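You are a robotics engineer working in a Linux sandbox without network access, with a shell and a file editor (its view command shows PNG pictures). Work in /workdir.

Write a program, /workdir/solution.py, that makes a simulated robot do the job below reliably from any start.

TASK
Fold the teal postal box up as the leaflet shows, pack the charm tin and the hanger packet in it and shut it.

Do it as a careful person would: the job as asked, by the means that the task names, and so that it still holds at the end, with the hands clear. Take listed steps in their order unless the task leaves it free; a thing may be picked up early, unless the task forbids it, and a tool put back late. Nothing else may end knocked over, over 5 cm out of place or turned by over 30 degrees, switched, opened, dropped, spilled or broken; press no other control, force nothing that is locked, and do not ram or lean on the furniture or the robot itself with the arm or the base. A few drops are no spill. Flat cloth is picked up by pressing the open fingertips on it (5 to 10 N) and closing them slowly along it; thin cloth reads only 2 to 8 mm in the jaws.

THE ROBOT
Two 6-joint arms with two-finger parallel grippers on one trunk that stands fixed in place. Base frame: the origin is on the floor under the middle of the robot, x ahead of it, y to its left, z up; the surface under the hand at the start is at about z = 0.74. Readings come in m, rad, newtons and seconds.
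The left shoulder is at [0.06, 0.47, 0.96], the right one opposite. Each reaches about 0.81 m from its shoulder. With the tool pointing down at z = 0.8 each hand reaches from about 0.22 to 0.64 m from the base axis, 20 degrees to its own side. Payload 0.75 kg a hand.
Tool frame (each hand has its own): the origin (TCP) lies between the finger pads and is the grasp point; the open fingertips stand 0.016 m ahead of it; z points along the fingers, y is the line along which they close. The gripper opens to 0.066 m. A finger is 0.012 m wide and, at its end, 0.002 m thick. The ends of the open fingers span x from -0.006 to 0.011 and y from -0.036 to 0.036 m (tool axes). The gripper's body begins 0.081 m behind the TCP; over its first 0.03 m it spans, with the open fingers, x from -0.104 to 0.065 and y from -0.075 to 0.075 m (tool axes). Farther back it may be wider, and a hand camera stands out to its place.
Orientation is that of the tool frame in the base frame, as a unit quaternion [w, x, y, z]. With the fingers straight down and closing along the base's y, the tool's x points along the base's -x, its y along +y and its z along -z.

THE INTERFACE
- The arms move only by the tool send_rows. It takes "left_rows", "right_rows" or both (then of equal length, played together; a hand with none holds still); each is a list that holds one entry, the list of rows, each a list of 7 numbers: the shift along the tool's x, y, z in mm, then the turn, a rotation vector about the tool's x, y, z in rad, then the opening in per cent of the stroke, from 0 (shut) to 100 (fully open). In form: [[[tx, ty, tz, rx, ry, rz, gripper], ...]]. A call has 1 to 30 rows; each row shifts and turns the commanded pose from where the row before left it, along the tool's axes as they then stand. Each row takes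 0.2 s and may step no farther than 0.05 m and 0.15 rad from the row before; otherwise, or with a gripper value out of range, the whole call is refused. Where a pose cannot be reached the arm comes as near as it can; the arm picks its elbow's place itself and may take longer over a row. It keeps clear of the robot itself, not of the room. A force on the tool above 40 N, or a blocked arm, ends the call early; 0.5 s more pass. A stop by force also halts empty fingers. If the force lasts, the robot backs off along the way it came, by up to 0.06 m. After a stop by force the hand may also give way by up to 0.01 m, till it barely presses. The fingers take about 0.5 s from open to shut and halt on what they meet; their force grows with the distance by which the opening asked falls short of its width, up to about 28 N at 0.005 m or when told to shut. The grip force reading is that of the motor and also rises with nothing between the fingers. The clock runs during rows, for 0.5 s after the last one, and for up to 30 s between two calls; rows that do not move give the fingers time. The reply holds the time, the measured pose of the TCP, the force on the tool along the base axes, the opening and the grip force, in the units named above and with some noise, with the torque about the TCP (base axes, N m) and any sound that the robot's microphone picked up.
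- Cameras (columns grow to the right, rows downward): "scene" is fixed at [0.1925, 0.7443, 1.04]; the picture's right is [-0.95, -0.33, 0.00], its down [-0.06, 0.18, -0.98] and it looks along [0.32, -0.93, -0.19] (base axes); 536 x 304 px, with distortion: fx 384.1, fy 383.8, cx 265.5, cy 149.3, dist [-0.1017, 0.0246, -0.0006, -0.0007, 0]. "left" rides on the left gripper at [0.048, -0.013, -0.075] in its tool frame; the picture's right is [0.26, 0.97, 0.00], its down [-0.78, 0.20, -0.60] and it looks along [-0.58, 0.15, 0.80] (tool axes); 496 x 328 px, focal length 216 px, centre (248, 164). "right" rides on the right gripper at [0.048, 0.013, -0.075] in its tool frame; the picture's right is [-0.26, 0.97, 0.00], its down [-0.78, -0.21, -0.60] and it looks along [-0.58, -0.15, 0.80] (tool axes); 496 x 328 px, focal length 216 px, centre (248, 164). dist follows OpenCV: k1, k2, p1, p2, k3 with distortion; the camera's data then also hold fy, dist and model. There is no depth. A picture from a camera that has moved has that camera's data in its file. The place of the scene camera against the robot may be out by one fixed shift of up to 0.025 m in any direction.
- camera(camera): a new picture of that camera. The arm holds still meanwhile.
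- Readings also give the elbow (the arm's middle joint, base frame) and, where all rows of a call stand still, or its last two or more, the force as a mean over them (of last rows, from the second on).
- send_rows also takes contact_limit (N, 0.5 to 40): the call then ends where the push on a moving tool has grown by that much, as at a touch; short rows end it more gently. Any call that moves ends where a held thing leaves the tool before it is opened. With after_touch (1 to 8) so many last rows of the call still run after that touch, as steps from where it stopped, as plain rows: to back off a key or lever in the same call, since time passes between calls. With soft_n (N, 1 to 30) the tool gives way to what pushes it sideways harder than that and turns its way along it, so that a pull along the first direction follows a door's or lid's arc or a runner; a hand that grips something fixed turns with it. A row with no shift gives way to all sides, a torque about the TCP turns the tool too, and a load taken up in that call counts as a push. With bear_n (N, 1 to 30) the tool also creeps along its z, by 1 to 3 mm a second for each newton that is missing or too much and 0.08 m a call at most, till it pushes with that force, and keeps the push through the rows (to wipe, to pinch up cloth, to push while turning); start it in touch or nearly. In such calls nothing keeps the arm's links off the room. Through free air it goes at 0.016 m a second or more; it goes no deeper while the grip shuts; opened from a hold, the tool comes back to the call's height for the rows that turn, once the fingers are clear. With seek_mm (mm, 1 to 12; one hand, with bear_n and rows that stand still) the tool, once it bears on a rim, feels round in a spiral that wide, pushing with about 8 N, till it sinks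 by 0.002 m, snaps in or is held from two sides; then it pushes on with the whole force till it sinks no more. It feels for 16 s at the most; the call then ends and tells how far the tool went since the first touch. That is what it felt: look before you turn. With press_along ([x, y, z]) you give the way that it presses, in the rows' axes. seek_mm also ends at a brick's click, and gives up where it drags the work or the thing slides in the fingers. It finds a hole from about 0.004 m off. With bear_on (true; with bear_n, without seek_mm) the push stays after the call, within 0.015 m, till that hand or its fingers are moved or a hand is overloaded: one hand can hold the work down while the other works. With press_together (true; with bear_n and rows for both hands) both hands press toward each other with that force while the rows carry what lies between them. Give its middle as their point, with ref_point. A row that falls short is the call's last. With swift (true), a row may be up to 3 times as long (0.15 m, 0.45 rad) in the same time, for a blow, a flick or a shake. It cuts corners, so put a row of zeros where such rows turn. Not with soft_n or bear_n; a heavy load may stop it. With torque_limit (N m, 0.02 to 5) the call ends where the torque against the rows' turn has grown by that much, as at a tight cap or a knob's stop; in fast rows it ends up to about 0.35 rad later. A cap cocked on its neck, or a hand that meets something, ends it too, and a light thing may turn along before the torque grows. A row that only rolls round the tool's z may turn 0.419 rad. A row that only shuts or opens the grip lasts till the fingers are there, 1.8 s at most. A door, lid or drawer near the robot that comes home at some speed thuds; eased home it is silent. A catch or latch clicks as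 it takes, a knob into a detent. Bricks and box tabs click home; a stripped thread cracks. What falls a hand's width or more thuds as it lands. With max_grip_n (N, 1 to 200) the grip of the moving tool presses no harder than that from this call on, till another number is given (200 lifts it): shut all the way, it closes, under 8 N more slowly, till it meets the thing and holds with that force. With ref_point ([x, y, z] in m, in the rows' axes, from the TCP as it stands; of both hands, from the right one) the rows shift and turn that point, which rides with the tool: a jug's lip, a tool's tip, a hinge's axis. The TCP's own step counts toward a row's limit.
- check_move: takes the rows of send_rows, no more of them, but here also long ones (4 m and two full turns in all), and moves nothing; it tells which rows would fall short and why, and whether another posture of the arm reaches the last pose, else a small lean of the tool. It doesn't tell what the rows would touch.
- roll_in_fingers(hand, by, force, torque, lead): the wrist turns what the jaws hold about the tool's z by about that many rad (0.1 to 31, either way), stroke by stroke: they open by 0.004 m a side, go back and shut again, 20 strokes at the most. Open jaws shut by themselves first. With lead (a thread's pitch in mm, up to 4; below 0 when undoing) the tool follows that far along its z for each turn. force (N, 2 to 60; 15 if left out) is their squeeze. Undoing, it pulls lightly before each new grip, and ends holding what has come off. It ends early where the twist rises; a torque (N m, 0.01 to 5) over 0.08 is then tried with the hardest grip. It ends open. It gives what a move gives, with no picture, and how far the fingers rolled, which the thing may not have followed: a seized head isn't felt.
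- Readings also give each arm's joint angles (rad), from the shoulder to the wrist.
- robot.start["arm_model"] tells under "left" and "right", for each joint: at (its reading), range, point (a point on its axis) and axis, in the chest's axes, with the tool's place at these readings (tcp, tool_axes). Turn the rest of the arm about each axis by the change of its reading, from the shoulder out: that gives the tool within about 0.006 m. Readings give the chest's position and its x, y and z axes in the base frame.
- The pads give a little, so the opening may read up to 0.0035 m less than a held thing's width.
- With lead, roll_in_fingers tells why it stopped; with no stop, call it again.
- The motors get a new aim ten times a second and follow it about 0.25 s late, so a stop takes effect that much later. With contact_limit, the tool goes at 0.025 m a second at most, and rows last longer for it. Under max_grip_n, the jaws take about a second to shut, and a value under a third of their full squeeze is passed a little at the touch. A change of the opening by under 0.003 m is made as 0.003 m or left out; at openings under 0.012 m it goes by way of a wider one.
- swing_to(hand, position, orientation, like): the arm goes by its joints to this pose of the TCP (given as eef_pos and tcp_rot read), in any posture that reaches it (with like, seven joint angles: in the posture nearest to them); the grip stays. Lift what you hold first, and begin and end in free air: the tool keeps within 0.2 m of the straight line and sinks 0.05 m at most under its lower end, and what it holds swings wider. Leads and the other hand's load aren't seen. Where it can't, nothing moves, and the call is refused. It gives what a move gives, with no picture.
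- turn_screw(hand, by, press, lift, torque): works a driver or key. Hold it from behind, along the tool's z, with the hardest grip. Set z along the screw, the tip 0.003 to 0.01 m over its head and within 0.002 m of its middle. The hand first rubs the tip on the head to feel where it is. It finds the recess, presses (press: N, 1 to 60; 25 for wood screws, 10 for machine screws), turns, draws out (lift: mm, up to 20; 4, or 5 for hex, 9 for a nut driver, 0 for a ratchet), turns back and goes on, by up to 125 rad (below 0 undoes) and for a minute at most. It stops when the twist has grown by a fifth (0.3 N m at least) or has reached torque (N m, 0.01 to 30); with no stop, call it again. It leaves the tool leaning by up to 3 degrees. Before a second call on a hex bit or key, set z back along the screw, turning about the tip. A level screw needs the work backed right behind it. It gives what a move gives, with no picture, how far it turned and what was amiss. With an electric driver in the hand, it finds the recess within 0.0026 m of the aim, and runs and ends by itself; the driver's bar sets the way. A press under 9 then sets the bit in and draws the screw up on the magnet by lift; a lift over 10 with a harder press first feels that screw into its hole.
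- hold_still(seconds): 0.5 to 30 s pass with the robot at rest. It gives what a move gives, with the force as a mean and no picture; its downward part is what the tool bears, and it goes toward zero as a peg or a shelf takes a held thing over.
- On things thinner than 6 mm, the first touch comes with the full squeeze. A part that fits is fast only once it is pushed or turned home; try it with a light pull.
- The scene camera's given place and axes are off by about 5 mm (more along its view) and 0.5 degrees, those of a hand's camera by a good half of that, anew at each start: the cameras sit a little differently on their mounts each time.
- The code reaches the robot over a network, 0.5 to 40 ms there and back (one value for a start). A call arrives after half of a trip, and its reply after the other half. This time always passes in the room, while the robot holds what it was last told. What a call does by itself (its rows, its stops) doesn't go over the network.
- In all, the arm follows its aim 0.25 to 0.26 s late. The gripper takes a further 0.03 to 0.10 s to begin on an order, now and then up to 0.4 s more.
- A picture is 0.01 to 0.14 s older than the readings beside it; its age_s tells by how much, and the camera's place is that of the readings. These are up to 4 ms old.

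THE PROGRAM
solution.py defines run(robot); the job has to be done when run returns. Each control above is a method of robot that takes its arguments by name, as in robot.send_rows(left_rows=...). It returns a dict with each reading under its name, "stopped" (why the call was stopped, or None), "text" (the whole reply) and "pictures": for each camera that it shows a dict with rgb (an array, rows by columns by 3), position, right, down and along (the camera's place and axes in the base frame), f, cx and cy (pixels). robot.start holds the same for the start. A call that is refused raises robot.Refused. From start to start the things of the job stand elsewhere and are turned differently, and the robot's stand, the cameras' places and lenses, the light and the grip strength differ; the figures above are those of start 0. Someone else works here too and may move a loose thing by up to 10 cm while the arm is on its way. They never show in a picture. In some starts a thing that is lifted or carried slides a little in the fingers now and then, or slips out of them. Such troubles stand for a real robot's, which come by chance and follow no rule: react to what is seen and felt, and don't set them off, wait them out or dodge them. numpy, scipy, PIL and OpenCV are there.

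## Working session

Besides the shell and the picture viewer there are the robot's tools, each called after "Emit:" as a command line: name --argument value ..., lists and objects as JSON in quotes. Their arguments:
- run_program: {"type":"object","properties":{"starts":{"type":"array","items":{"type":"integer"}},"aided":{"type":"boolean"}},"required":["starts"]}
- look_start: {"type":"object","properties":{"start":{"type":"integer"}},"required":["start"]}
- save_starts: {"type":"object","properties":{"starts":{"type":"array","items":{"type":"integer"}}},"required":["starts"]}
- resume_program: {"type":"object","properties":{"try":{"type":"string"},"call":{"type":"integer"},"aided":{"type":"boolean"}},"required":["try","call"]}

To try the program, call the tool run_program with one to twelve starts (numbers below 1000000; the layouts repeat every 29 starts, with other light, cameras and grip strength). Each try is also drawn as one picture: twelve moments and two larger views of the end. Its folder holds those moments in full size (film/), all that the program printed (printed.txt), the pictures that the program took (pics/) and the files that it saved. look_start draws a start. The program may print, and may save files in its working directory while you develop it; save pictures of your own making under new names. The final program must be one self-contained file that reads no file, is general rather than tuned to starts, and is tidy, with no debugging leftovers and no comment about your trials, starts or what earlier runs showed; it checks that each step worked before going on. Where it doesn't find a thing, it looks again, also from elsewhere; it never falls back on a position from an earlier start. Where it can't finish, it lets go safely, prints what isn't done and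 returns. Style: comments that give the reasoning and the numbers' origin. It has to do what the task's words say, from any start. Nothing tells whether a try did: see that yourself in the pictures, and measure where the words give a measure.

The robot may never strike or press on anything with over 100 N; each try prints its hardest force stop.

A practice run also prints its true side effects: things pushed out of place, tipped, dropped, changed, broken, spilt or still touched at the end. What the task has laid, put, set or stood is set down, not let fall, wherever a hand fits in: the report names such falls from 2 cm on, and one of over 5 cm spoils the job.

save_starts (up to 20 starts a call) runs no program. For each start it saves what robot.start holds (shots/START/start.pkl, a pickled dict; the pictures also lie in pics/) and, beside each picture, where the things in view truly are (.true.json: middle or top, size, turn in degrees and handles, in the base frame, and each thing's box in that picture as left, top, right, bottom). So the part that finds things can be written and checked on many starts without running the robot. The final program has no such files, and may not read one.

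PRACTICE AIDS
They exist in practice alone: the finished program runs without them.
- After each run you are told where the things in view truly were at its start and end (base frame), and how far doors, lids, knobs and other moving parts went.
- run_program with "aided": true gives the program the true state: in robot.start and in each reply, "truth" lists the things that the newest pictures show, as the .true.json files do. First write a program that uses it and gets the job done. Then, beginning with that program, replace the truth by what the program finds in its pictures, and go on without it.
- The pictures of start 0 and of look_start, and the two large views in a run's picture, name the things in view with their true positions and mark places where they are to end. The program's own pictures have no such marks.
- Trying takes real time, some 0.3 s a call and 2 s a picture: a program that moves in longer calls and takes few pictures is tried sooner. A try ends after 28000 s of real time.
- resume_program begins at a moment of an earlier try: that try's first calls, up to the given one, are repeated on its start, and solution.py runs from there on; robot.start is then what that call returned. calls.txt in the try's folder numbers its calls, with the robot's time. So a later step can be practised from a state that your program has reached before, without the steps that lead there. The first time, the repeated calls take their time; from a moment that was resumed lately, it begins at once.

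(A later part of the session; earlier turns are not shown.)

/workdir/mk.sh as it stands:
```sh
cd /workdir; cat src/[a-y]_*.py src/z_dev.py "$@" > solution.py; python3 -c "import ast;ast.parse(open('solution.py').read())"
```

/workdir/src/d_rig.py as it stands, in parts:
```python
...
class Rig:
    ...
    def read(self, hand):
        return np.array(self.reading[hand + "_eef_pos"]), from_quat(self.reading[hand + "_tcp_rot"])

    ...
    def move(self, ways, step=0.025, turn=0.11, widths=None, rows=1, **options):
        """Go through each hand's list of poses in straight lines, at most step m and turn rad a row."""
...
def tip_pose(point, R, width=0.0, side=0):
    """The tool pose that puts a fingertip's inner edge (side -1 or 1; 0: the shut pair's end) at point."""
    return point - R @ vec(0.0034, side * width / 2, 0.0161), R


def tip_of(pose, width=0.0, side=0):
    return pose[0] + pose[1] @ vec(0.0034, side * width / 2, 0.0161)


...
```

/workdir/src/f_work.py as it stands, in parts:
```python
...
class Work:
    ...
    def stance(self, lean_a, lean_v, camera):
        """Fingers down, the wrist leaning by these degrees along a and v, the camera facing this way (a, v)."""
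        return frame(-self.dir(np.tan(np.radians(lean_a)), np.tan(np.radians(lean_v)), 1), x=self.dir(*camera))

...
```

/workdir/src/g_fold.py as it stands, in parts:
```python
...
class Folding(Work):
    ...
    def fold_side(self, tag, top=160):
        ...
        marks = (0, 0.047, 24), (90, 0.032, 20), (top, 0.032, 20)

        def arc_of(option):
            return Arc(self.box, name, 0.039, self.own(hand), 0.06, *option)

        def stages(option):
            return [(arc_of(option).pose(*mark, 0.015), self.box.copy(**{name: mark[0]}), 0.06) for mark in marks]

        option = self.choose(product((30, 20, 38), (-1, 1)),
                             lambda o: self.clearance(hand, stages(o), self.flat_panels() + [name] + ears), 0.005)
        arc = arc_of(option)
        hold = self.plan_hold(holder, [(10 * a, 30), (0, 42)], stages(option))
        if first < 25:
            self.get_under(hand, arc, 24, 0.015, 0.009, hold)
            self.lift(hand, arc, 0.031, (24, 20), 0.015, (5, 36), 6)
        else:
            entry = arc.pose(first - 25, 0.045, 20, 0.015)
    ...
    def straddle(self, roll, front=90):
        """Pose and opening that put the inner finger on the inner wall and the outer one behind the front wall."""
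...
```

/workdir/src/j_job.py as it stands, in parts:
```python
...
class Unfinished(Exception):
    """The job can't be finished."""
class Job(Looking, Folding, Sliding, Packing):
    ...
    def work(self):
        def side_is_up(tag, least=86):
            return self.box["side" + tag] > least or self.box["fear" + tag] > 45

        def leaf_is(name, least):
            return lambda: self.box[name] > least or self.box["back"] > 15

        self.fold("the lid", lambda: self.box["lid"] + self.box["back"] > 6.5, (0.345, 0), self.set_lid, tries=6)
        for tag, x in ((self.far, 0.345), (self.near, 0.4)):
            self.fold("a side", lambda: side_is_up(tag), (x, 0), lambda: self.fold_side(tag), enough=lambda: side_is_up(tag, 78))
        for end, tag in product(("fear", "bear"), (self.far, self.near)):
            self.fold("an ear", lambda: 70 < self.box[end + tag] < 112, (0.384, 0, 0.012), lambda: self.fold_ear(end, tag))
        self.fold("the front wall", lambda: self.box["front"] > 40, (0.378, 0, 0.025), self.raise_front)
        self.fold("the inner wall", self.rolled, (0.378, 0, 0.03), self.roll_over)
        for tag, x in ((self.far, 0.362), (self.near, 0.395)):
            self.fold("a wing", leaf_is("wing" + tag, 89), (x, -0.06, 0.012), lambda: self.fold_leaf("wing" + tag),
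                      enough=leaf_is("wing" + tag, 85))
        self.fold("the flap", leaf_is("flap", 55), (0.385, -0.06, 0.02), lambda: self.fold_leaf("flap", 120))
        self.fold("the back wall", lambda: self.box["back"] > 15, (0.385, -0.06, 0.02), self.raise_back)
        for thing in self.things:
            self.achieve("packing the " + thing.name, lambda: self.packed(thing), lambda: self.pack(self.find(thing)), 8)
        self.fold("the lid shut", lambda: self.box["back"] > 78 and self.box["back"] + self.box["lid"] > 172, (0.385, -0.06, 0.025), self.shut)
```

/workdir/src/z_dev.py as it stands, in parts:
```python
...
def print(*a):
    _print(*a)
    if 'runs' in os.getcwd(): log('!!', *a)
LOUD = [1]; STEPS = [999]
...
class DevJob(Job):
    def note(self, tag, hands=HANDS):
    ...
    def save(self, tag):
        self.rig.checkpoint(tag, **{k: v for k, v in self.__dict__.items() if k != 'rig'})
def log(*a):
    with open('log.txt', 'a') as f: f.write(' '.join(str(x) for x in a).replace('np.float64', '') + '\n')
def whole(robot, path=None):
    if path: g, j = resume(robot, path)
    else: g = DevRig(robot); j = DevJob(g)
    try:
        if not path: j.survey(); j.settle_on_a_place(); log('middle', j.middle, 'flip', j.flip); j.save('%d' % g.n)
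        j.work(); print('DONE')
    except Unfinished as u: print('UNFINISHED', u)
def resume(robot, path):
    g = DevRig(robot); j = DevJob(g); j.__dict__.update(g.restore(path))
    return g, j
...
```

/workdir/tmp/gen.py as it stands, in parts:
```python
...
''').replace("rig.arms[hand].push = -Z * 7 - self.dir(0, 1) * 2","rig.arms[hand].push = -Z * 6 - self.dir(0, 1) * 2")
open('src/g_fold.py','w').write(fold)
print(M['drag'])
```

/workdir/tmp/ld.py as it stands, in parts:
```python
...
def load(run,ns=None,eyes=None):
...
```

```bash
cd /workdir; python3 - <<'E'
p='src/g_fold.py';s=open(p).read()
s=s.replace("product((30, 20, 38), (-1, 1))","product((30, 38, 22) if tag == self.far else (14, 7), (1, -1))")
open(p,'w').write(s)
p='src/j_job.py';s=open(p).read()
s=s.replace("(self.near, 0.4))","(self.near, 0.418))")
open(p,'w').write(s)
E
cat > tmp/e.py <<'E'
def run(robot):
    LOUD[0]=2;STEPS[0]=12;whole(robot,'064_start10/ck_233.pkl')
E
sh mk.sh tmp/e.py
```

```text
(no output)
```

Emit:
resume_program --try "064_start10" --call 233 --aided true

```text
start 10: the program ran to its end; ended at 820 s after 401 calls; force stops 0; side effects: none; picture: runs/066_start10/film.png
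truly, at the start (base frame, m): teal postal box middle [0.332, -0.012, 0.741], turned -106.0 degrees; charm tin middle [0.35, 0.272, 0.748], turned -37.0 degrees; teal postal box inside top [0.333, -0.012, 0.743], turned -106.0 degrees; hanger packet middle [0.331, -0.245, 0.748], turned -1.0 degrees; teal postal box left side middle [0.358, 0.081, 0.741], turned to 0.0 degrees (shut 90.0, open 0.0); teal postal box left front ear middle [0.285, 0.101, 0.741], turned to -0.0 degrees (shut 90.0, open 0.0); teal postal box right back ear middle [0.376, -0.124, 0.741], turned to 0.0 degrees (shut 90.0, open 0.0); teal postal box left back ear middle [0.428, 0.061, 0.741], turned to 0.0 degrees (shut 90.0, open 0.0); teal postal box right lid wing middle [0.448, -0.133, 0.741], turned to 0.0 degrees (shut 90.0, open 0.0); teal postal box front wall middle [0.261, 0.008, 0.741], turned to -0.0 degrees (shut 90.0, open 0.0); teal postal box right side middle [0.306, -0.104, 0.741], turned to 0.0 degrees (shut 90.0, open 0.0); teal postal box wall top middle [0.239, 0.014, 0.741], turned to -0.0 degrees (shut 90.0, open 0.0); teal postal box inner wall middle [0.217, 0.02, 0.741], turned to 0.0 degrees (shut 90.0, open 0.0); teal postal box back wall middle [0.403, -0.032, 0.741], turned to -0.0 degrees (shut 90.0, open 0.0); teal postal box lid middle [0.469, -0.05, 0.741], turned to -0.0 degrees (shut 90.0, open 0.0); teal postal box left lid wing middle [0.494, 0.032, 0.741], turned to 0.0 degrees (shut 90.0, open 0.0)
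truly, at the end (base frame, m): teal postal box middle [0.365, -0.058, 0.742], turned -178.0 degrees; charm tin middle [0.35, 0.272, 0.748], turned -37.0 degrees; teal postal box inside top [0.365, -0.059, 0.743], turned -178.0 degrees; hanger packet middle [0.241, -0.26, 0.748], turned -1.0 degrees; teal postal box inner wall middle [0.363, 0.001, 0.784], turned to 57.7 degrees (shut 90.0, open 0.0); teal postal box wall top middle [0.363, 0.02, 0.775], turned to 53.0 degrees (shut 90.0, open 0.0); teal postal box lid middle [0.369, -0.198, 0.755], turned to 15.9 degrees (shut 90.0, open 0.0); teal postal box left back ear middle [0.421, -0.108, 0.761], turned to 87.9 degrees (shut 90.0, open 0.0); teal postal box front wall middle [0.363, 0.009, 0.757], turned to 50.5 degrees (shut 90.0, open 0.0); teal postal box left front ear middle [0.416, -0.005, 0.761], turned to 88.7 degrees (shut 90.0, open 0.0); teal postal box lid flap middle [0.371, -0.259, 0.773], turned to 0.9 degrees (shut 90.0, open 0.0); teal postal box right back ear middle [0.313, -0.112, 0.761], turned to 85.9 degrees (shut 90.0, open 0.0); teal postal box back wall middle [0.367, -0.131, 0.742], turned to -0.0 degrees (shut 90.0, open 0.0); teal postal box left lid wing middle [0.455, -0.198, 0.756], turned to 0.1 degrees (shut 90.0, open 0.0); teal postal box right front ear middle [0.312, -0.009, 0.761], turned to 90.7 degrees (shut 90.0, open 0.0); teal postal box right lid wing middle [0.284, -0.203, 0.756], turned to 0.1 degrees (shut 90.0, open 0.0)
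truly, parts that move: teal postal box left side turns from 90 (shut) to 0 (open) degrees: 0 at the start, 0 to 158.5 on the way, 90.5 at the end; teal postal box left front ear turns from 90 (shut) to 0 (open) degrees: -0 at the start, -67.2 to 150.9 on the way, 88.7 at the end; teal postal box right back ear turns from 90 (shut) to 0 (open) degrees: 0 at the start, -76.5 to 152.8 on the way, 85.9 at the end; teal postal box left back ear turns from 90 (shut) to 0 (open) degrees: 0 at the start, -72.4 to 150.3 on the way, 87.9 at the end; teal postal box right lid wing turns from 90 (shut) to 0 (open) degrees: 0 at the start, 0 to 0.1 on the way, 0.1 at the end; teal postal box front wall turns from 90 (shut) to 0 (open) degrees: -0 at the start, -0 to 91.4 on the way, 50.5 at the end; teal postal box right side turns from 90 (shut) to 0 (open) degrees: 0 at the start, 0 to 159.8 on the way, 90.8 at the end; teal postal box wall top turns from 90 (shut) to 0 (open) degrees: -0 at the start, -0 to 98.5 on the way, 53 at the end
folding the inner wall: the inner wall doesn't roll over
folding the inner wall: the inner wall doesn't roll over
UNFINISHED dev limit
```

```bash
cd /workdir; cut -c1-170 runs/066_start10/log.txt
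```

```text
== folding a side #233
== sliding the box into reach #233
  fit [ 3.9 -3.7] -0.9 m0.68
  inspect #261 (0.413 0.006 180) lid=18 
  chose (14, 1) 0.011
  chose ((0, 42), 25, 15, 180) 0.009
rocked #272 F [-99.7 -18.8  15.7] e[-3.2 -3.8 -1.6] F[ 5  8 -6] L [  0.6 139.1   6.9] e[ 0.6 -0.9  0.5] F[ -1   1 -14] back=-2 lid=12 tilt10
under  #275 F [-80.5 -16.4  16.3] e[-1.1 -1.3 -1.1] F[ 1  2 -1] tilt10
let go #279 F [-79.8 -15.7  16.4] e[-0.3 -0.6 -0.9] F[0 0 1] (0.416 0.007 -180) lid=15 tilt4
down   #283 F [-77.6 -16.5  16.4] e[ 1.9 -1.5 -0.9] F[-1 -1  2] L [ 2.1 40.9  7.7] e[ 2.1 -1.1  5.9] F[ 2 -3 -7] (0.418 0.010 -179) back=7 sideR=7 bearR=6 tilt7
held   #285 F [-77.1 -16.8  16.2] e[ 2.3 -1.8 -1.2] F[-2 -1  2] L [ 2.1 40.5  7. ] e[ 2.1 -1.5  5.2] F[  1  -2 -25] back=6 sideR=10 bearR=5 tilt6
loaded #287 F [-76.4 -16.8  16.4] e[ 3.1 -1.8 -1. ] F[ 4 -2  3] back=4 sideR=12 bearR=3 tilt4
lifted #289 F [-71.7 -19.6  25.8] e[ 2.  -2.8 -4.7] F[ 3 -4  6] sideR=33 bearR=1 tilt4
short  #291 F [-23.8 -18.6  29.4] e[-5.3 -3.5  6.1] F[ 18  20 -25] back=0 sideR=144 fearR=-18 bearR=-18 
short  #293 F [-22.4 -18.4  27.6] e[-3.9 -3.4  4.3] F[ 16  16 -23] sideR=150 fearR=-38 bearR=-38 
short  #295 F [-20.8 -18.5  24.2] e[-2.3 -3.4  1. ] F[ 13  10 -18] sideR=159 fearR=-69 bearR=-69 
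over   #297 F [-20.8 -18.5  24.2] e[-2.3 -3.4  1. ] F[ 13  10 -18] (0.420 0.009 -179) sideR=160 fearR=-76 bearR=-76 
  fit [ 3.  -4.2] -0.9 m0.62
  inspect #307 (0.419 0.007 -179) sideR=95 fearR=-44 bearR=-44 
== folding an ear #307
== sliding the box into reach #307
  fit [ 3.4 -3. ] -0.8 m0.62
  inspect #334 (0.376 0.004 -178) lid=16 
  chose 1 0.011
  chose ((0, 72), 35, 0, 0) 0.005
pinch 2.2#348 F [ 74.7 -89.9  19.9] e[-1.5 -1.9 -0.9] F[ 2  2 -1] sideL=90 fearL=0 
ear    #350 F [ 47.7 -77.6  19.6] e[-2.9 -0.8 -2.2] F[0 4 1] fearL=46 
ear    #352 F [ 38.5 -44.4  22.3] e[-1.8  0.6  0.2] F[ 2  4 -1] back=1 sideL=88 fearL=99 tilt1
ear    #354 F [ 58.1 -17.5  20.9] e[-1.5  0.3 -0.6] F[3 2 0] fearL=150 tilt1
back   #357 F [ 36.6 -52.1  19.5] e[-2.6 -1.4 -1.4] F[ 2  3 -1] back=-0 fearL=89 
  fit [ 2.6 -3.1] -0.6 m0.63
  inspect #366 (0.373 0.000 -178) 
== folding an ear #366
  chose -1 0.012
  chose ((0, 72), 45, 0, 90) -0.005
pinch 2.4#381 F [-78.2 -87.6  19.7] e[-2.   0.5 -1. ] F[ 0 -1  2] (0.370 0.000 -177) lid=8 sideR=92 fearR=3 
ear    #383 F [-51.3 -75.3  22.2] e[-0.7  1.6  0.4] F[2 1 0] fearR=48 tilt1
ear    #385 F [-41.6 -43.3  22.7] e[-1.2  1.8  0.6] F[0 2 0] back=1 sideR=89 fearR=99 tilt1
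ear    #387 F [-63.9 -14.8  21.8] e[-4.2  3.1  0.2] F[-2  0  0] sideR=86 fearR=154 tilt1
back   #390 F [-43.4 -48.8  20.4] e[-4.2  1.9 -0.5] F[1 0 0] back=-0 sideR=89 fearR=91 
  fit [ 2.9 -3.7] -0.2 m0.65
  inspect #399 (0.368 -0.005 -178) lid=14 fearR=90 
== folding an ear #399
== sliding the box into reach #399
  fit [ 2.9 -3.9] -0.2 m0.64
  inspect #425 (0.383 0.004 -179) 
  chose 1 0.005
  chose ((0, -72), 35, 0, 90) 0.013
pinch 2.2#440 L [74.4 89.6 19.6] e[-2.6  1.7 -1.6] F[ 3 -3 -1] (0.381 0.005 -179) sideL=90 bearL=0 
ear    #442 L [46.8 76.6 19.7] e[-3.8 -0.1 -2.4] F[ 0 -3  1] bearL=46 
ear    #444 L [37.1 42.4 22.4] e[-3.3 -2.5  0. ] F[ 1 -3  0] front=2 bearL=99 tilt1
ear    #446 L [56.8 15.2 20.9] e[-2.9 -2.5 -0.7] F[3 0 1] sideL=89 bearL=150 tilt1
back   #449 L [34.7 49.7 19.6] e[-4.5 -0.9 -1.5] F[ 2 -2 -1] front=-0 bearL=89 
  fit [ 3.6 -3. ] -0.8 m0.70
  inspect #459 (0.378 0.008 -179) 
== folding an ear #459
  chose -1 0.011
  chose ((0, -72), 45, 0, 180) 0.004
pinch 2.2#473 L [-78.3  87.5  21.1] e[-1.3 -0.4 -0.2] F[0 0 0] (0.375 0.013 -179) bearR=1 
ear    #475 L [-49.4  75.3  23. ] e[ 1.2 -1.4  0.8] F[1 0 1] bearR=44 tilt1
ear    #477 L [-38.3  41.3  25.1] e[ 2.1 -3.6  2.6] F[-3  1  1] sideR=85 bearR=94 
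ear    #479 L [-67.1   7.4  25.7] e[ -7.5 -10.3   4. ] F[-3  5  0] sideR=75 bearR=152 
back   #482 L [-40.   47.4  24.4] e[-0.8 -3.2  3.3] F[ 0  1 -3] (0.373 0.013 -178) sideR=86 bearR=88 
  fit [ 3.3 -3.5] -0.4 m0.70
  inspect #491 (0.372 0.016 -178) bearR=86 
== folding the front wall #491
  chose (0, -1) 0.032
  chose ((0, 30), 35, 0, -90) 0.011
rocked #502 F [  -4.  -128.9   15.8] e[-4.  -0.4  0.1] F[ 4  4 -5] L [ -0.2 140.1   4.9] e[-0.2  0.1  0.4] F[  1  -1 -15] back=-3 lid=9 tilt6
under  #505 F [  -0.3 -109.1   15.7] e[-0.3 -0.6 -0.1] F[ 1  1 -1] (0.373 0.014 -177) tilt6
let go #509 F [   0.8 -108.7   15.7] e[ 0.8 -0.2 -0.1] F[-1  0  1] lid=14 tilt4
down   #513 F [   2.  -109.6   15.8] e[ 2.1 -1.   0. ] F[-1  0  0] L [ 0.1 29.5  6.2] e[ 0.1 -0.5  4.4] F[ 4 -6 -8] front=5 top=2 inner=2 back=2 tilt2
held   #515 F [   2.4 -109.8   15.7] e[ 2.5 -1.3 -0.1] F[-1  0  1] L [ 0.1 28.7  4.8] e[ 0.1 -1.3  3. ] F[  2  -2 -24] front=7 back=0 
front  #517 F [  0.6 -25.7  81.6] e[ 0.7 -1.4  2. ] F[ 2  7 -5] front=91 top=13 inner=10 fearL=90 
  fit [ 3.4 -4.6] 0.0 m0.59
  inspect #527 (0.368 0.007 -177) front=51 top=1 inner=1 fearL=89 
== folding the inner wall #527
  chose ((0, 30), 35, 0, -90) 0.012
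r2     #539 F [  -2.7 -105.    58.3] e[-2.8  2.9  1.3] F[1 2 0] (0.368 0.005 -177) front=67 lid=15 
r40    #541 F [ -2.2 -61.8  57.1] e[-2.3 -5.9 -3.6] F[ 4  9 -4] front=91 top=17 inner=11 fearR=101 fearL=101 
r60    #543 F [ -1.6 -50.8  48.4] e[-1.6 -6.  -2.8] F[ 4  9 -7] top=46 fearR=103 fearL=103 
r80    #545 F [ -0.5 -44.5  42. ] e[-0.6 -3.6 -1.6] F[ 2  5 -5] top=72 
r100   #548 F [ -1.8 -42.1  33. ] e[-1.8 -2.9 -2.4] F[ 2  3 -8] (0.366 0.001 -177) front=89 top=98 inner=13 sideR=91 fearR=93 sideL=90 fearL=90 
r115   #550 F [ -1.5 -41.3  29.4] e[-1.6 -2.  -0.6] F[ 2  3 -9] inner=24 
r130   #552 F [ -2.4 -42.5  23.9] e[-2.5 -1.7  0.1] F[ 3  4 -9] (0.366 0.004 -177) inner=36 
pinch  #554 F [ -3.3 -47.5  24. ] e[-3.3  3.4  5. ] F[ 3  3 -7] top=86 inner=76 fearR=89 
tabs   #557 F [ -3.1 -49.5  23.3] e[-3.2  1.4  4.3] F[  4   4 -22] 
tabs   #560 F [ -3.3 -49.6  23.3] e[-3.3  1.3  4.3] F[  4   5 -30] 
tabs   #563 F [ -3.3 -49.8  23.2] e[-3.3  1.1  4.2] F[  4   5 -35] 
tabs   #566 F [ -3.2 -49.6  23.2] e[-3.3  1.3  4.2] F[  4   4 -40] 
tabs   #569 F [ -9.5 -59.3   8.5] e[ -9.5  -8.4 -10.5] F[  5   7 -28] (0.360 0.018 -176) top=88 inner=73 
tabs   #572 F [ -9.6 -61.2   8.4] e[ -9.6 -10.3 -10.6] F[  6   9 -29] top=78 inner=90 
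  fit [ 3.4 -3.5] 0.1 m0.74
  inspect #582 (0.365 0.012 -177) front=53 top=53 inner=58 
== folding the inner wall #582
  chose ((0, 30), 45, 15, 45) -0.003
r110   #595 F [ -0.3 -51.4  42.2] e[-0.4 -5.2  0.3] F[  4   7 -13] (0.362 -0.009 -177) top=62 inner=62 
r110   #597 F [  2.5 -43.1  42. ] e[ 2.5 -3.3  9.1] F[  6  10 -23] (0.365 -0.023 -177) top=64 inner=59 
r130   #599 F [  2.4 -40.4  41.8] e[ 2.3  0.4 18.1] F[  9  14 -32] top=72 inner=51 fearR=92 fearL=92 
!! folding the inner wall: the inner wall doesn't roll over
  fit [ 3.2 -3.3] -0.3 m0.71
  inspect #608 front=50 top=53 inner=56 fearL=89 
== folding the inner wall #608
  chose ((0, 40), 45, 0, 0) -0.004
r108   #621 F [ -0.2 -53.1  42.3] e[-0.3 -5.5 -1.6] F[  3   6 -11] (0.362 -0.040 -178) top=62 inner=63 fearR=91 
r108   #623 F [  2.6 -43.   42. ] e[ 2.6 -3.2  8.4] F[  5  10 -20] (0.365 -0.057 -178) front=51 fearR=92 fearL=91 
r130   #625 F [  3.3 -38.9  42. ] e[ 3.3  1.9 18.3] F[  7  11 -27] fearR=94 fearL=94 
!! folding the inner wall: the inner wall doesn't roll over
  fit [ 3.  -3.5] -0.8 m0.71
  inspect #634 top=53 inner=58 fearR=91 fearL=89 
== folding the inner wall #634
!! UNFINISHED dev limit
```

```bash
cd /workdir; cat > tmp/rd.py <<'E'
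import pickle,sys,glob
sys.path.insert(0,'/workdir')
d=glob.glob('/workdir/runs/%03d_*'%int(sys.argv[1]))[0];a,b=int(sys.argv[2]),int(sys.argv[3])
f=open(d+'/log.pkl','rb')
while 1:
    try: n,r,arms=pickle.load(f)
    except EOFError: break
    if a<=n<=b: print(n,' | '.join('%s %s w%.1f g%.0f'%(h[0],r[h+'_force'],r[h+'_grip_width']*1e3,r[h+'_grasp_force']) for h in ('left','right')),r.get('heard',''))
E
python3 tmp/rd.py 66 549 572; cd tmp; python3 vv.py 66 548 552 554 557 569 572 -c 3 -s 1.0; grep -n "def roll_over" -A62 src_060/f_job.py | cut -c1-150
```

```text
549 l [-6.9, 10.9, 8.0] w33.6 g0 | r [9.2, 6.6, -6.3] w0.0 g22 
551 l [3.4, -4.7, 9.7] w29.8 g1 | r [8.8, 6.4, -5.8] w0.0 g22 
553 l [9.2, -15.5, 0.6] w14.6 g28 | r [7.4, 6.1, -6.2] w0.0 g21 
555 l [8.7, -14.2, -0.8] w15.2 g7 | r [7.8, 5.8, -5.3] w0.0 g22 
556 l [5.5, -7.9, 7.5] w15.2 g7 | r [7.8, 4.8, -5.5] w0.0 g22 
558 l [6.6, -10.9, 9.1] w15.2 g7 | r [6.3, 4.3, -4.2] w0.0 g22 
559 l [9.1, -13.1, 14.2] w15.2 g7 | r [6.3, 4.1, -5.7] w0.0 g22 
561 l [9.0, -12.2, 14.4] w15.2 g7 | r [6.4, 4.3, -4.4] w0.0 g22 
562 l [7.1, -11.6, 16.7] w15.2 g7 | r [5.0, 4.0, -5.1] w0.0 g22 
564 l [7.5, -11.2, 17.7] w15.2 g11 | r [6.0, 5.4, -5.2] w0.0 g22 
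565 l [3.6, -5.7, 21.9] w15.2 g11 | r [5.6, 4.1, -5.0] w0.0 g22 
567 l [3.1, -4.0, 11.0] w21.4 g4 | r [6.1, 2.8, -4.4] w0.0 g22 
568 l [2.9, -4.1, 11.2] w21.4 g4 | r [4.5, 3.3, -4.4] w0.0 g22 
570 l [5.5, -8.6, 14.7] w18.4 g12 | r [4.8, 2.8, -4.9] w0.0 g22 
571 l [-2.6, 3.3, 13.4] w16.8 g13 | r [4.0, 3.7, -4.7] w0.0 g22 
```

View /workdir/tmp/m.png

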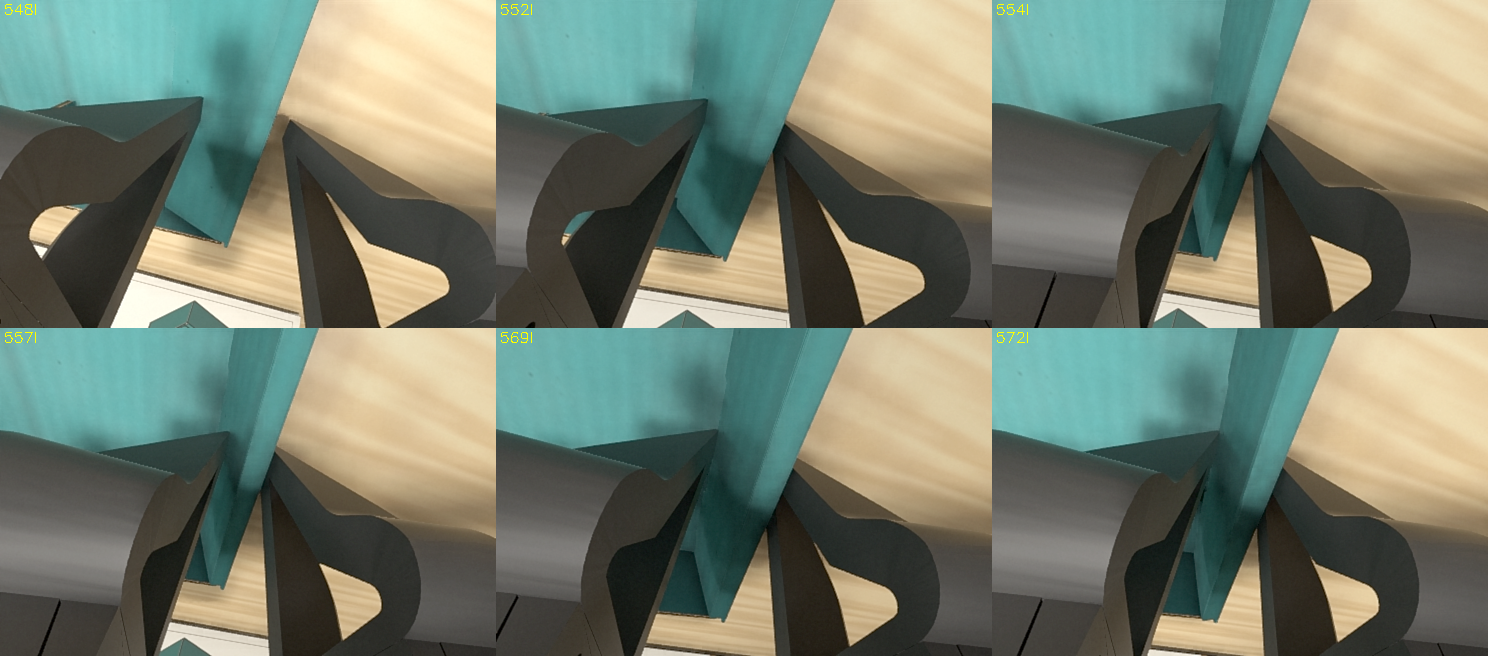

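```bash
cd /workdir; grep -n "straddle\|def " tmp/src_060/*job*.py | head -40; ls runs | sed -n '36,44p'; for r in 038 039 040; do echo $r; sed -n '/^def run/,$p' runs/${r}_start10/solution.py | cut -c1-220; cut -c1-200 runs/${r}_start10/printed.txt | tail -16; done
```

```text
13:    def __init__(self, box, name, edge, side, width, lean_along, camera):
20:    def radial(self, angle):
23:    def pose(self, angle, radius, lean, along=0.0):
34:    def __init__(self, rig):
38:    def orient(self, yaw):
44:    def at(self, a, v, w):
47:    def dir(self, a, v, w=0):
50:    def local(self, p):
53:    def stance(self, lean_a, lean_v, camera):
57:    def press(self, hand, point, R, width, force):
68:    def release(self, hand, rise=0.03):
74:    def observe(self, cameras, shift=0.004, yaw=1.5, **creases):
79:    def room(self, hand, pose, width=0.0):
86:    def find_flat(self, radius=0.05, turn=30):
93:    def plan_slide(self, goal):
118:    def slide(self, goal):
137:    def other(self, hand):
140:    def clearance(self, hand, stages, touches=(), others=None):
158:    def choose(self, options, judge, enough=0.01):
170:    def chosen(self, score, option):
173:    def withdraw(self, *hands):
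183:    def aside(self, hand, p):
186:    def approach(self, poses, widths):
192:    def plan_hold(self, hand, places, stages, touches=None):
198:        def pose_of(option):
203:        def judge(option):
208:    def flat_panels(self):
212:    def crease(self, name, along=0.0):
217:    def bring(self, x, lid_y, within=0.012):
226:    def own(self, hand):
229:    def hold(self, hand, pose, force):
232:    def prise(self, hand, arc, lean, preload, along, top):
252:    def let_down(self, hand, arc, angle, lean, along):
259:    def open_crease(self, hand, arc, along=0.0, top=33, preloads=(17, 15, 20, 13)):
267:    def fold_side(self, tag, hand, top=160):
272:        def arc_of(option):
275:        def stages(option):
303:    def fold_ear(self, end, tag, top=152):
309:        def stage(camera, angle, wall=None):
340:    def raise_front(self):
035_start10
036_start10
037_start10
038_start10
039_start10
040_start10
041_start10
042_start10
042_start2
038
def run(robot):
    g,j=resume(robot,'035_start10/ck_front.pkl')
    h=j.front_hand;b=j.box;r0=b['top']+b['inner']
    st=[j.straddle(r0,b['front']-15),j.straddle(r0,b['front']+15),j.straddle(max(r0,40),88)]+[j.straddle(r,90) for r in (60,80,100,115,130,145,160,170)]
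    p=st[0][0];g.move({h:[(p[0]+Z*0.06,p[1]),p]},widths={h:st[0][1]})
    for p,w,bx in st[1:]:
        r=bx['top']+bx['inner']
        n=bx.frames()['inner'][0][:,2]
        if 95<r<105: j.withdraw(j.lid_hand)
        g.arms[h].push=n*3 if r<95 else Z*n[2]*8
        if not g.move({h:p},0.004,widths={h:w},max_grip_n=200): break
        j.note('r%.0f %.0f/%.0f'%(r,w*1e3,g.width(h)*1e3),[h]);g.look('scene')
        if np.linalg.norm(g.error(h))>0.015: break
    j.save('r')
    g.arms[h].push=Z*0
    g.move({h:j.straddle(180)[0]},widths={h:0.0},rows=5);j.note('shut',[h]);print(g.width(h))
    g.grip(h,0.03);j.note('open',[h])
    j.release(h,0.06)
    j.withdraw(*HANDS);j.cheat();j.save('rolled')
r12 40/40#432 F [  0.7 -94.9  66. ] e[0.7 5.6 5.4] F[ 0  1 -3] front=70 
r40 40/39#435 F [  0.8 -59.4  56.8] e[ 0.9 -3.6 -3.9] F[-1  2  2] front=91 top=25 inner=9 fearR=92 fearL=92 
r60 40/39#438 F [  1.2 -49.6  47.7] e[ 1.4 -4.9 -3.5] F[ 0  4 -1] top=52 inner=11 fearR=96 fearL=96 
r80 40/40#441 F [  2.9 -43.9  41.4] e[ 2.9 -3.1 -2.2] F[-2  0  0] top=74 
r100 37/37#445 F [  0.3 -40.7  31.4] e[ 0.5 -1.5 -4.1] F[-2 -2 -3] (0.366 -0.002 179) top=99 inner=14 fearR=90 sideL=90 fearL=90 
r115 34/34#448 F [  0.5 -39.   27.7] e[ 0.6  0.2 -2.2] F[-2 -3 -3] inner=24 
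r130 30/30#451 F [  0.2 -40.1  23. ] e[ 0.3  0.7 -0.7] F[-1 -2 -4] (0.366 0.000 179) inner=34 
  #453 ['stopped in row 2 (left hand): the held thing left the tool; the commanded pose is now the measured one']
CHECKPOINT r call 453
shut   #455 F [ -0.2 -48.5  18.5] e[-0.3  2.2  5.5] F[ 2  2 -7] (0.367 -0.002 180) top=71 inner=109 lid=12 
0.0084
open   #457 F [ -0.1 -49.4  18.7] e[-0.2  1.3  5.7] F[ 3  3 -8] (0.367 0.003 180) front=86 inner=81 
  cheat #463 (0.369 0.119 179) front=59 top=59 inner=61 lid=14 fearL=88 tilt22
CHECKPOINT rolled call 463
039
def run(robot):
    g,j=resume(robot,'038_start10/ck_r.pkl')
    h=j.front_hand
    g.arms[h].push=Z*0
    p=j.straddle(180)[0];p=(p[0]+Z*0.006,p[1])
    g.move({h:p},widths={h:0.0},rows=5);j.note('shut %.1f'%(g.width(h)*1e3),[h]);g.look('scene')
    j.save('shut')
    for f in (8,16,24,32):
        g.bear({h:-Z*f});j.note('down%d %.1f'%(f,g.width(h)*1e3),[h])
    for n in (15,8,4):
        g.grip(h,0.0,max_grip_n=n);j.note('grip%d %.1f'%(n,g.width(h)*1e3),[h])
    g.bear({h:-Z*0})
    g.grip(h,0.03);j.note('open',[h])
shut 8.4#455 F [  0.2 -51.2  20.8] e[ 0.2 -0.4  1.8] F[ 1  2 -3] top=72 inner=108 tilt1
CHECKPOINT shut call 456
down8 8.4#458 F [ -1.6 -53.   18.6] e[-1.6 -2.1 -0.4] F[  3   3 -10] (0.365 0.003 180) 
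down16 8.4#460 F [ -2.  -53.9  18.3] e[-1.9 -3.  -0.7] F[  3   4 -19] top=73 
down24 8.4#462 F [ -1.9 -54.   18.4] e[-1.9 -3.1 -0.6] F[  3   4 -27] 
down32 8.4#464 F [ -2.1 -54.3  18.3] e[-2.  -3.5 -0.7] F[  4   5 -35] inner=107 
grip15 8.6#466 F [ -1.8 -54.5  17.9] e[-1.7 -3.7 -1.1] F[  3   5 -35] front=90 top=78 inner=103 
  #467 ['heard: click, click']
grip8 9.0#468 F [ -2.6 -54.5  16.5] e[-2.5 -3.7 -2.6] F[  3   4 -33] top=82 inner=99 
grip4 9.2#470 F [ -7.7 -59.6   7.5] e[ -7.3  -8.4 -11.6] F[  4   5 -26] (0.362 0.009 180) 
open   #473 F [ -2.1 -54.1  18.3] e[-2.  -3.1 -0.7] F[ 3  5 -3] (0.367 0.005 180) inner=97 
040
def run(robot):
    g,j=resume(robot,'039_start10/ck_shut.pkl')
    h=j.front_hand
    for n in (15,10,6):
        g.grip(h,0.0,max_grip_n=n);j.note('grip%d %.1f'%(n,g.width(h)*1e3),[h])
    for f in (6,10,14,18,22,26):
        g.bear({h:-Z*f});t=g.reading['text'];j.note('down%d %.1f'%(f,g.width(h)*1e3),[h])
        if 'click' in t: print(t[-300:],[k for k in g.reading if 'left' not in k and 'right' not in k]);break
    g.bear({h:-Z*0})
    g.grip(h,0.03);j.note('open',[h])
    j.release(h,0.06)
    j.withdraw(*HANDS);j.cheat();j.save('rolled')
grip6 9.0#462 F [ -0.4 -52.   21.4] e[-0.3 -1.1  2.4] F[ 3  4 -5] 
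down6 9.0#464 F [ -0.2 -52.4  21.2] e[-0.2 -1.5  2.1] F[  3   4 -11] 
down10 9.0#466 F [ -1.2 -53.3  20.3] e[-1.1 -2.4  1.2] F[  4   5 -15] 
down14 9.0#468 F [ -1.7 -53.8  19.9] e[-1.6 -2.9  0.8] F[  4   5 -19] (0.365 0.004 179) tilt1
down18 9.0#470 F [ -3.2 -54.9  18.2] e[-3.  -3.9 -0.8] F[  5   6 -22] (0.363 0.005 179) top=74 inner=106 
  #471 ['heard: click, click']
down22 9.0#472 F [ -3.1 -55.1  17.2] e[-2.9 -4.1 -1.9] F[  4   5 -25] front=90 top=81 inner=99 
int angles: [0.599, 0.333, 0.0, 1.991, 0.831, 0.658, -0.082]
right_elbow: [0.1871, -0.383, 1.224]
left joints allow a turn about the tool's z of: [3.84, -2.094]
chest position: [-0.0002, 0.0001, 0.9601]
chest axes: [[1.0, 0.0, 0.0001], [0.0, 1.0, 0.0001], [-0.0001, -0.0001, 1.0]]
heard: click, click ['stopped', 'text', 'time_s', 'chest position', 'chest axes', 'heard', 'truth', 'pictures']
open   #475 F [  0.1 -52.5  20.9] e[ 0.1 -1.6  1.9] F[ 2  3 -4] (0.366 0.004 179) inner=98 
  cheat #481 
CHECKPOINT rolled call 481
```

```bash
cd /workdir; cat > tmp/e.py <<'E'
def press_tabs(self):
    rig, hand = self.rig, self.front_hand
    self.save('r130'); log('ck', rig.n)
    rig.clicks = 0
    for roll, force in ((145, 12), (160, 15), (170, 18), (180, 20)):
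        pose, width, box = self.straddle(roll)
        for _ in range(2):
            try:
                rig.arms[hand].push = -Z * force
                rig.move({hand: pose}, 0.003, widths={hand: max(width - 0.002, 0)}, rows=3)
                break
            except Stopped: pass
        self.note('r%d w%.1f/%.1f' % (roll, width * 1e3, rig.width(hand) * 1e3), [hand])
    raise Unfinished('x')
Job.press_tabs = press_tabs
def run(robot):
    LOUD[0]=2;STEPS[0]=1;whole(robot,'066_start10/ck_527.pkl')
E
sh mk.sh tmp/e.py
```

```text
(no output)
```

Emit:
resume_program --try "066_start10" --call 527 --aided true

```text
start 10: the program ran to its end; ended at 729 s after 33 calls; force stops 0; side effects: postal box front is still touched; postal box inner is still touched; picture: runs/067_start10/film.png
truly, at the start (base frame, m): teal postal box middle [0.332, -0.012, 0.741], turned -106.0 degrees; charm tin middle [0.35, 0.272, 0.748], turned -37.0 degrees; teal postal box inside top [0.333, -0.012, 0.743], turned -106.0 degrees; hanger packet middle [0.331, -0.245, 0.748], turned -1.0 degrees; teal postal box left side middle [0.358, 0.081, 0.741], turned to 0.0 degrees (shut 90.0, open 0.0); teal postal box left front ear middle [0.285, 0.101, 0.741], turned to -0.0 degrees (shut 90.0, open 0.0); teal postal box right back ear middle [0.376, -0.124, 0.741], turned to 0.0 degrees (shut 90.0, open 0.0); teal postal box left back ear middle [0.428, 0.061, 0.741], turned to 0.0 degrees (shut 90.0, open 0.0); teal postal box right lid wing middle [0.448, -0.133, 0.741], turned to 0.0 degrees (shut 90.0, open 0.0); teal postal box front wall middle [0.261, 0.008, 0.741], turned to -0.0 degrees (shut 90.0, open 0.0); teal postal box right side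 middle [0.306, -0.104, 0.741], turned to 0.0 degrees (shut 90.0, open 0.0); teal postal box wall top middle [0.239, 0.014, 0.741], turned to -0.0 degrees (shut 90.0, open 0.0); teal postal box inner wall middle [0.217, 0.02, 0.741], turned to 0.0 degrees (shut 90.0, open 0.0); teal postal box back wall middle [0.403, -0.032, 0.741], turned to -0.0 degrees (shut 90.0, open 0.0); teal postal box lid middle [0.469, -0.05, 0.741], turned to -0.0 degrees (shut 90.0, open 0.0); teal postal box left lid wing middle [0.494, 0.032, 0.741], turned to 0.0 degrees (shut 90.0, open 0.0)
truly, at the end (base frame, m): teal postal box middle [0.364, 0.006, 0.742], turned -176.0 degrees; charm tin middle [0.35, 0.272, 0.748], turned -37.0 degrees; teal postal box inside top [0.364, 0.005, 0.744], turned -176.0 degrees; hanger packet middle [0.241, -0.26, 0.748], turned -1.0 degrees; teal postal box inner wall middle [0.361, 0.054, 0.763], turned to 108.6 degrees (shut 90.0, open 0.0); teal postal box front wall middle [0.361, 0.061, 0.761], turned to 89.9 degrees (shut 90.0, open 0.0); teal postal box wall top middle [0.361, 0.058, 0.782], turned to 71.6 degrees (shut 90.0, open 0.0); teal postal box left side middle [0.441, 0.011, 0.762], turned to 90.2 degrees (shut 90.0, open 0.0); teal postal box lid flap middle [0.377, -0.195, 0.774], turned to 0.9 degrees (shut 90.0, open 0.0); teal postal box right side middle [0.288, 0.002, 0.762], turned to 90.8 degrees (shut 90.0, open 0.0); teal postal box lid middle [0.373, -0.134, 0.756], turned to 15.5 degrees (shut 90.0, open 0.0); teal postal box left back ear middle [0.422, -0.041, 0.762], turned to 88.0 degrees (shut 90.0, open 0.0); teal postal box right back ear middle [0.314, -0.049, 0.762], turned to 85.9 degrees (shut 90.0, open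 0.0); teal postal box back wall middle [0.369, -0.067, 0.743], turned to -0.2 degrees (shut 90.0, open 0.0); teal postal box right lid wing middle [0.287, -0.141, 0.757], turned to 0.1 degrees (shut 90.0, open 0.0); box leaflet middle [0.677, -0.029, 0.873], turned -94.0 degrees
truly, parts that move: teal postal box left side turns from 90 (shut) to 0 (open) degrees: 0 at the start, 0 to 94.4 on the way, 90.2 at the end; teal postal box left front ear turns from 90 (shut) to 0 (open) degrees: -0 at the start, -37.5 to 150.9 on the way, 89.5 at the end; teal postal box right back ear turns from 90 (shut) to 0 (open) degrees: 0 at the start, -76.5 to 152.8 on the way, 85.9 at the end; teal postal box left back ear turns from 90 (shut) to 0 (open) degrees: 0 at the start, -40.6 to 150.3 on the way, 88 at the end; teal postal box right lid wing turns from 90 (shut) to 0 (open) degrees: 0 at the start, 0 to 0.1 on the way, 0.1 at the end; teal postal box front wall turns from 90 (shut) to 0 (open) degrees: -0 at the start, -0 to 91.4 on the way, 89.9 at the end; teal postal box right side turns from 90 (shut) to 0 (open) degrees: 0 at the start, 0 to 159.8 on the way, 90.8 at the end; teal postal box wall top turns from 90 (shut) to 0 (open) degrees: -0 at the start, -0 to 98.7 on the way, 71.6 at the end
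UNFINISHED x
```

```bash
cd /workdir; cut -c1-170 runs/067_start10/log.txt
```

```text
== folding the inner wall #527
  chose ((0, 30), 35, 0, -90) 0.012
r2     #539 F [  -2.6 -104.5   58.5] e[-2.7  3.3  1.5] F[1 2 0] (0.368 0.005 -176) front=67 lid=15 
r40    #541 F [ -2.1 -61.9  57.4] e[-2.2 -5.9 -3.3] F[ 4 10 -5] front=91 top=16 inner=11 fearR=101 fearL=101 
r60    #543 F [ -2.  -50.4  48.6] e[-2.1 -5.6 -2.6] F[ 4  9 -7] top=46 fearR=103 fearL=103 
r80    #545 F [ -0.6 -44.7  42.3] e[-0.6 -3.7 -1.3] F[ 2  5 -5] top=71 
r100   #548 F [ -1.9 -41.9  32.9] e[-2.  -2.6 -2.6] F[ 2  2 -8] (0.366 0.001 -177) front=90 top=98 inner=13 sideR=90 fearR=94 sideL=90 fearL=90 
r115   #550 F [ -1.8 -40.9  29.6] e[-1.8 -1.6 -0.3] F[ 2  3 -9] inner=22 
r130   #552 F [ -2.5 -42.4  23.9] e[-2.6 -1.6  0.1] F[ 3  4 -9] (0.365 0.005 -177) inner=36 
ck 552
r145 w24.7/23.2#554 F [ -4.4 -47.4  13.9] e[-4.4 -4.2 -4.8] F[  3   4 -11] (0.364 0.008 -176) inner=55 fearR=92 
r160 w18.6/20.4#556 F [ -4.5 -48.9  13.6] e[-4.5 -2.6 -1.5] F[  4   5 -18] front=88 top=95 inner=63 fearR=90 
r170 w14.0/17.6#558 F [ -4.4 -50.4  13.7] e[-4.4 -1.8  0. ] F[  4   5 -23] top=85 inner=78 
r180 w9.4/8.4#560 F [ -4.6 -53.4  13.2] e[-4.6 -2.5  0.2] F[  5   6 -26] (0.364 0.006 -176) front=90 top=72 inner=109 tilt1
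!! UNFINISHED x
```

```bash
cd /workdir; cat > tmp/e.py <<'E'
def go(self, pose, force, width, **o):
    for _ in range(2):
        try:
            self.rig.arms[self.front_hand].push = force
            self.rig.move({self.front_hand: pose}, 0.003, widths={self.front_hand: width}, rows=3, **o)
            break
        except Stopped: pass
def run(robot):
    LOUD[0]=2
    g,self=resume(robot,'067_start10/ck_r130.pkl');rig=g;hand=self.front_hand
    rig.clicks = 0
    def N(t): self.note('%s w%.1f c%d' % (t, rig.width(hand) * 1e3, rig.clicks), [hand])
    for roll, force in ((145, 10), (160, 10), (170, 10)):
        pose, width, box = self.straddle(roll)
        go(self, pose, -Z*force, width-0.002); N('r%d'%roll)
    p,R=self.straddle(180)[0];tip=tip_of((p,R))+Z*0.002
    def lean(d): return tip_pose(tip,self.stance(0,d,(-1,0)))
    go(self,lean(-5),-Z*6,0.0,max_grip_n=16);N('shut')
    self.save('shut');log('ck',rig.n)
    for d in (0,4,8,12):
        go(self,lean(d),-Z*10,0.0);N('lean%d'%d)
        if rig.clicks: break
E
sh mk.sh tmp/e.py
```

```text
(no output)
```

Emit:
resume_program --try "067_start10" --call 552 --aided true

```text
start 10: the program ran to its end; ended at 732 s after 12 calls; force stops 0; side effects: postal box front is still touched; postal box inner is still touched; picture: runs/068_start10/film.png
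truly, at the start (base frame, m): teal postal box middle [0.332, -0.012, 0.741], turned -106.0 degrees; charm tin middle [0.35, 0.272, 0.748], turned -37.0 degrees; teal postal box inside top [0.333, -0.012, 0.743], turned -106.0 degrees; hanger packet middle [0.331, -0.245, 0.748], turned -1.0 degrees; teal postal box left side middle [0.358, 0.081, 0.741], turned to 0.0 degrees (shut 90.0, open 0.0); teal postal box left front ear middle [0.285, 0.101, 0.741], turned to -0.0 degrees (shut 90.0, open 0.0); teal postal box right back ear middle [0.376, -0.124, 0.741], turned to 0.0 degrees (shut 90.0, open 0.0); teal postal box left back ear middle [0.428, 0.061, 0.741], turned to 0.0 degrees (shut 90.0, open 0.0); teal postal box right lid wing middle [0.448, -0.133, 0.741], turned to 0.0 degrees (shut 90.0, open 0.0); teal postal box front wall middle [0.261, 0.008, 0.741], turned to -0.0 degrees (shut 90.0, open 0.0); teal postal box right side middle [0.306, -0.104, 0.741], turned to 0.0 degrees (shut 90.0, open 0.0); teal postal box wall top middle [0.239, 0.014, 0.741], turned to -0.0 degrees (shut 90.0, open 0.0); teal postal box inner wall middle [0.217, 0.02, 0.741], turned to 0.0 degrees (shut 90.0, open 0.0); teal postal box back wall middle [0.403, -0.032, 0.741], turned to -0.0 degrees (shut 90.0, open 0.0); teal postal box lid middle [0.469, -0.05, 0.741], turned to -0.0 degrees (shut 90.0, open 0.0); teal postal box left lid wing middle [0.494, 0.032, 0.741], turned to 0.0 degrees (shut 90.0, open 0.0)
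truly, at the end (base frame, m): teal postal box middle [0.365, 0.007, 0.741], turned -177.0 degrees; charm tin middle [0.35, 0.272, 0.748], turned -37.0 degrees; teal postal box inside top [0.365, 0.006, 0.743], turned -177.0 degrees; hanger packet middle [0.241, -0.26, 0.748], turned -1.0 degrees; teal postal box inner wall middle [0.362, 0.055, 0.762], turned to 101.2 degrees (shut 90.0, open 0.0); teal postal box front wall middle [0.361, 0.061, 0.761], turned to 90.6 degrees (shut 90.0, open 0.0); teal postal box wall top middle [0.362, 0.057, 0.781], turned to 79.3 degrees (shut 90.0, open 0.0); teal postal box left side middle [0.441, 0.012, 0.761], turned to 90.2 degrees (shut 90.0, open 0.0); teal postal box right side middle [0.289, 0.003, 0.761], turned to 90.9 degrees (shut 90.0, open 0.0); teal postal box lid flap middle [0.377, -0.194, 0.772], turned to 0.9 degrees (shut 90.0, open 0.0); teal postal box lid middle [0.373, -0.133, 0.755], turned to 15.4 degrees (shut 90.0, open 0.0); teal postal box left back ear middle [0.422, -0.041, 0.761], turned to 88.1 degrees (shut 90.0, open 0.0); teal postal box right back ear middle [0.314, -0.048, 0.76], turned to 85.9 degrees (shut 90.0, open 0.0); teal postal box back wall middle [0.369, -0.066, 0.741], turned to -0.0 degrees (shut 90.0, open 0.0); teal postal box right lid wing middle [0.288, -0.14, 0.755], turned to 0.1 degrees (shut 90.0, open 0.0); box leaflet middle [0.677, -0.029, 0.873], turned -94.0 degrees
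truly, parts that move: teal postal box left side turns from 90 (shut) to 0 (open) degrees: 0 at the start, 0 to 90.2 on the way, 90.2 at the end; teal postal box left front ear turns from 90 (shut) to 0 (open) degrees: -0 at the start, -0 to 102.9 on the way, 90 at the end; teal postal box right back ear turns from 90 (shut) to 0 (open) degrees: 0 at the start, 0 to 85.9 on the way, 85.9 at the end; teal postal box left back ear turns from 90 (shut) to 0 (open) degrees: 0 at the start, 0 to 88.2 on the way, 88.1 at the end; teal postal box right lid wing turns from 90 (shut) to 0 (open) degrees: 0 at the start, 0 to 0.1 on the way, 0.1 at the end; teal postal box front wall turns from 90 (shut) to 0 (open) degrees: -0 at the start, -0 to 91.4 on the way, 90.6 at the end; teal postal box right side turns from 90 (shut) to 0 (open) degrees: 0 at the start, 0 to 90.9 on the way, 90.9 at the end; teal postal box wall top turns from 90 (shut) to 0 (open) degrees: -0 at the start, -0 to 98.7 on the way, 79.3 at the end
```

```bash
cd /workdir; cut -c1-170 runs/068_start10/log.txt
```

```text
r145 w22.8 c0#554 F [ -4.2 -47.2  14.7] e[-4.2 -4.  -4. ] F[  3   4 -10] (0.365 0.007 -177) inner=55 fearR=92 
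r160 w19.6 c0#556 F [ -4.1 -49.2  14.7] e[-4.1 -2.8 -0.4] F[  4   6 -14] front=88 top=92 inner=68 fearR=90 
r170 w15.2 c0#558 F [ -4.  -51.1  14.4] e[-4.  -2.5  0.8] F[  5   7 -16] top=78 inner=89 
shut w9.6 c0#560 F [ -4.5 -53.8  14.2] e[-4.5 -2.9 -0.8] F[  5   6 -11] front=90 top=70 inner=107 tilt3
ck 560
lean0 w8.6 c0#562 F [ -3.9 -53.9  13.8] e[-3.9 -3.  -1.2] F[  4   5 -13] top=76 inner=104 
  #563 ['heard: click, click']
lean4 w8.8 c2#564 F [ -3.6 -54.1  13.5] e[-3.6 -3.2 -1.5] F[  4   5 -13] top=79 inner=101 
```

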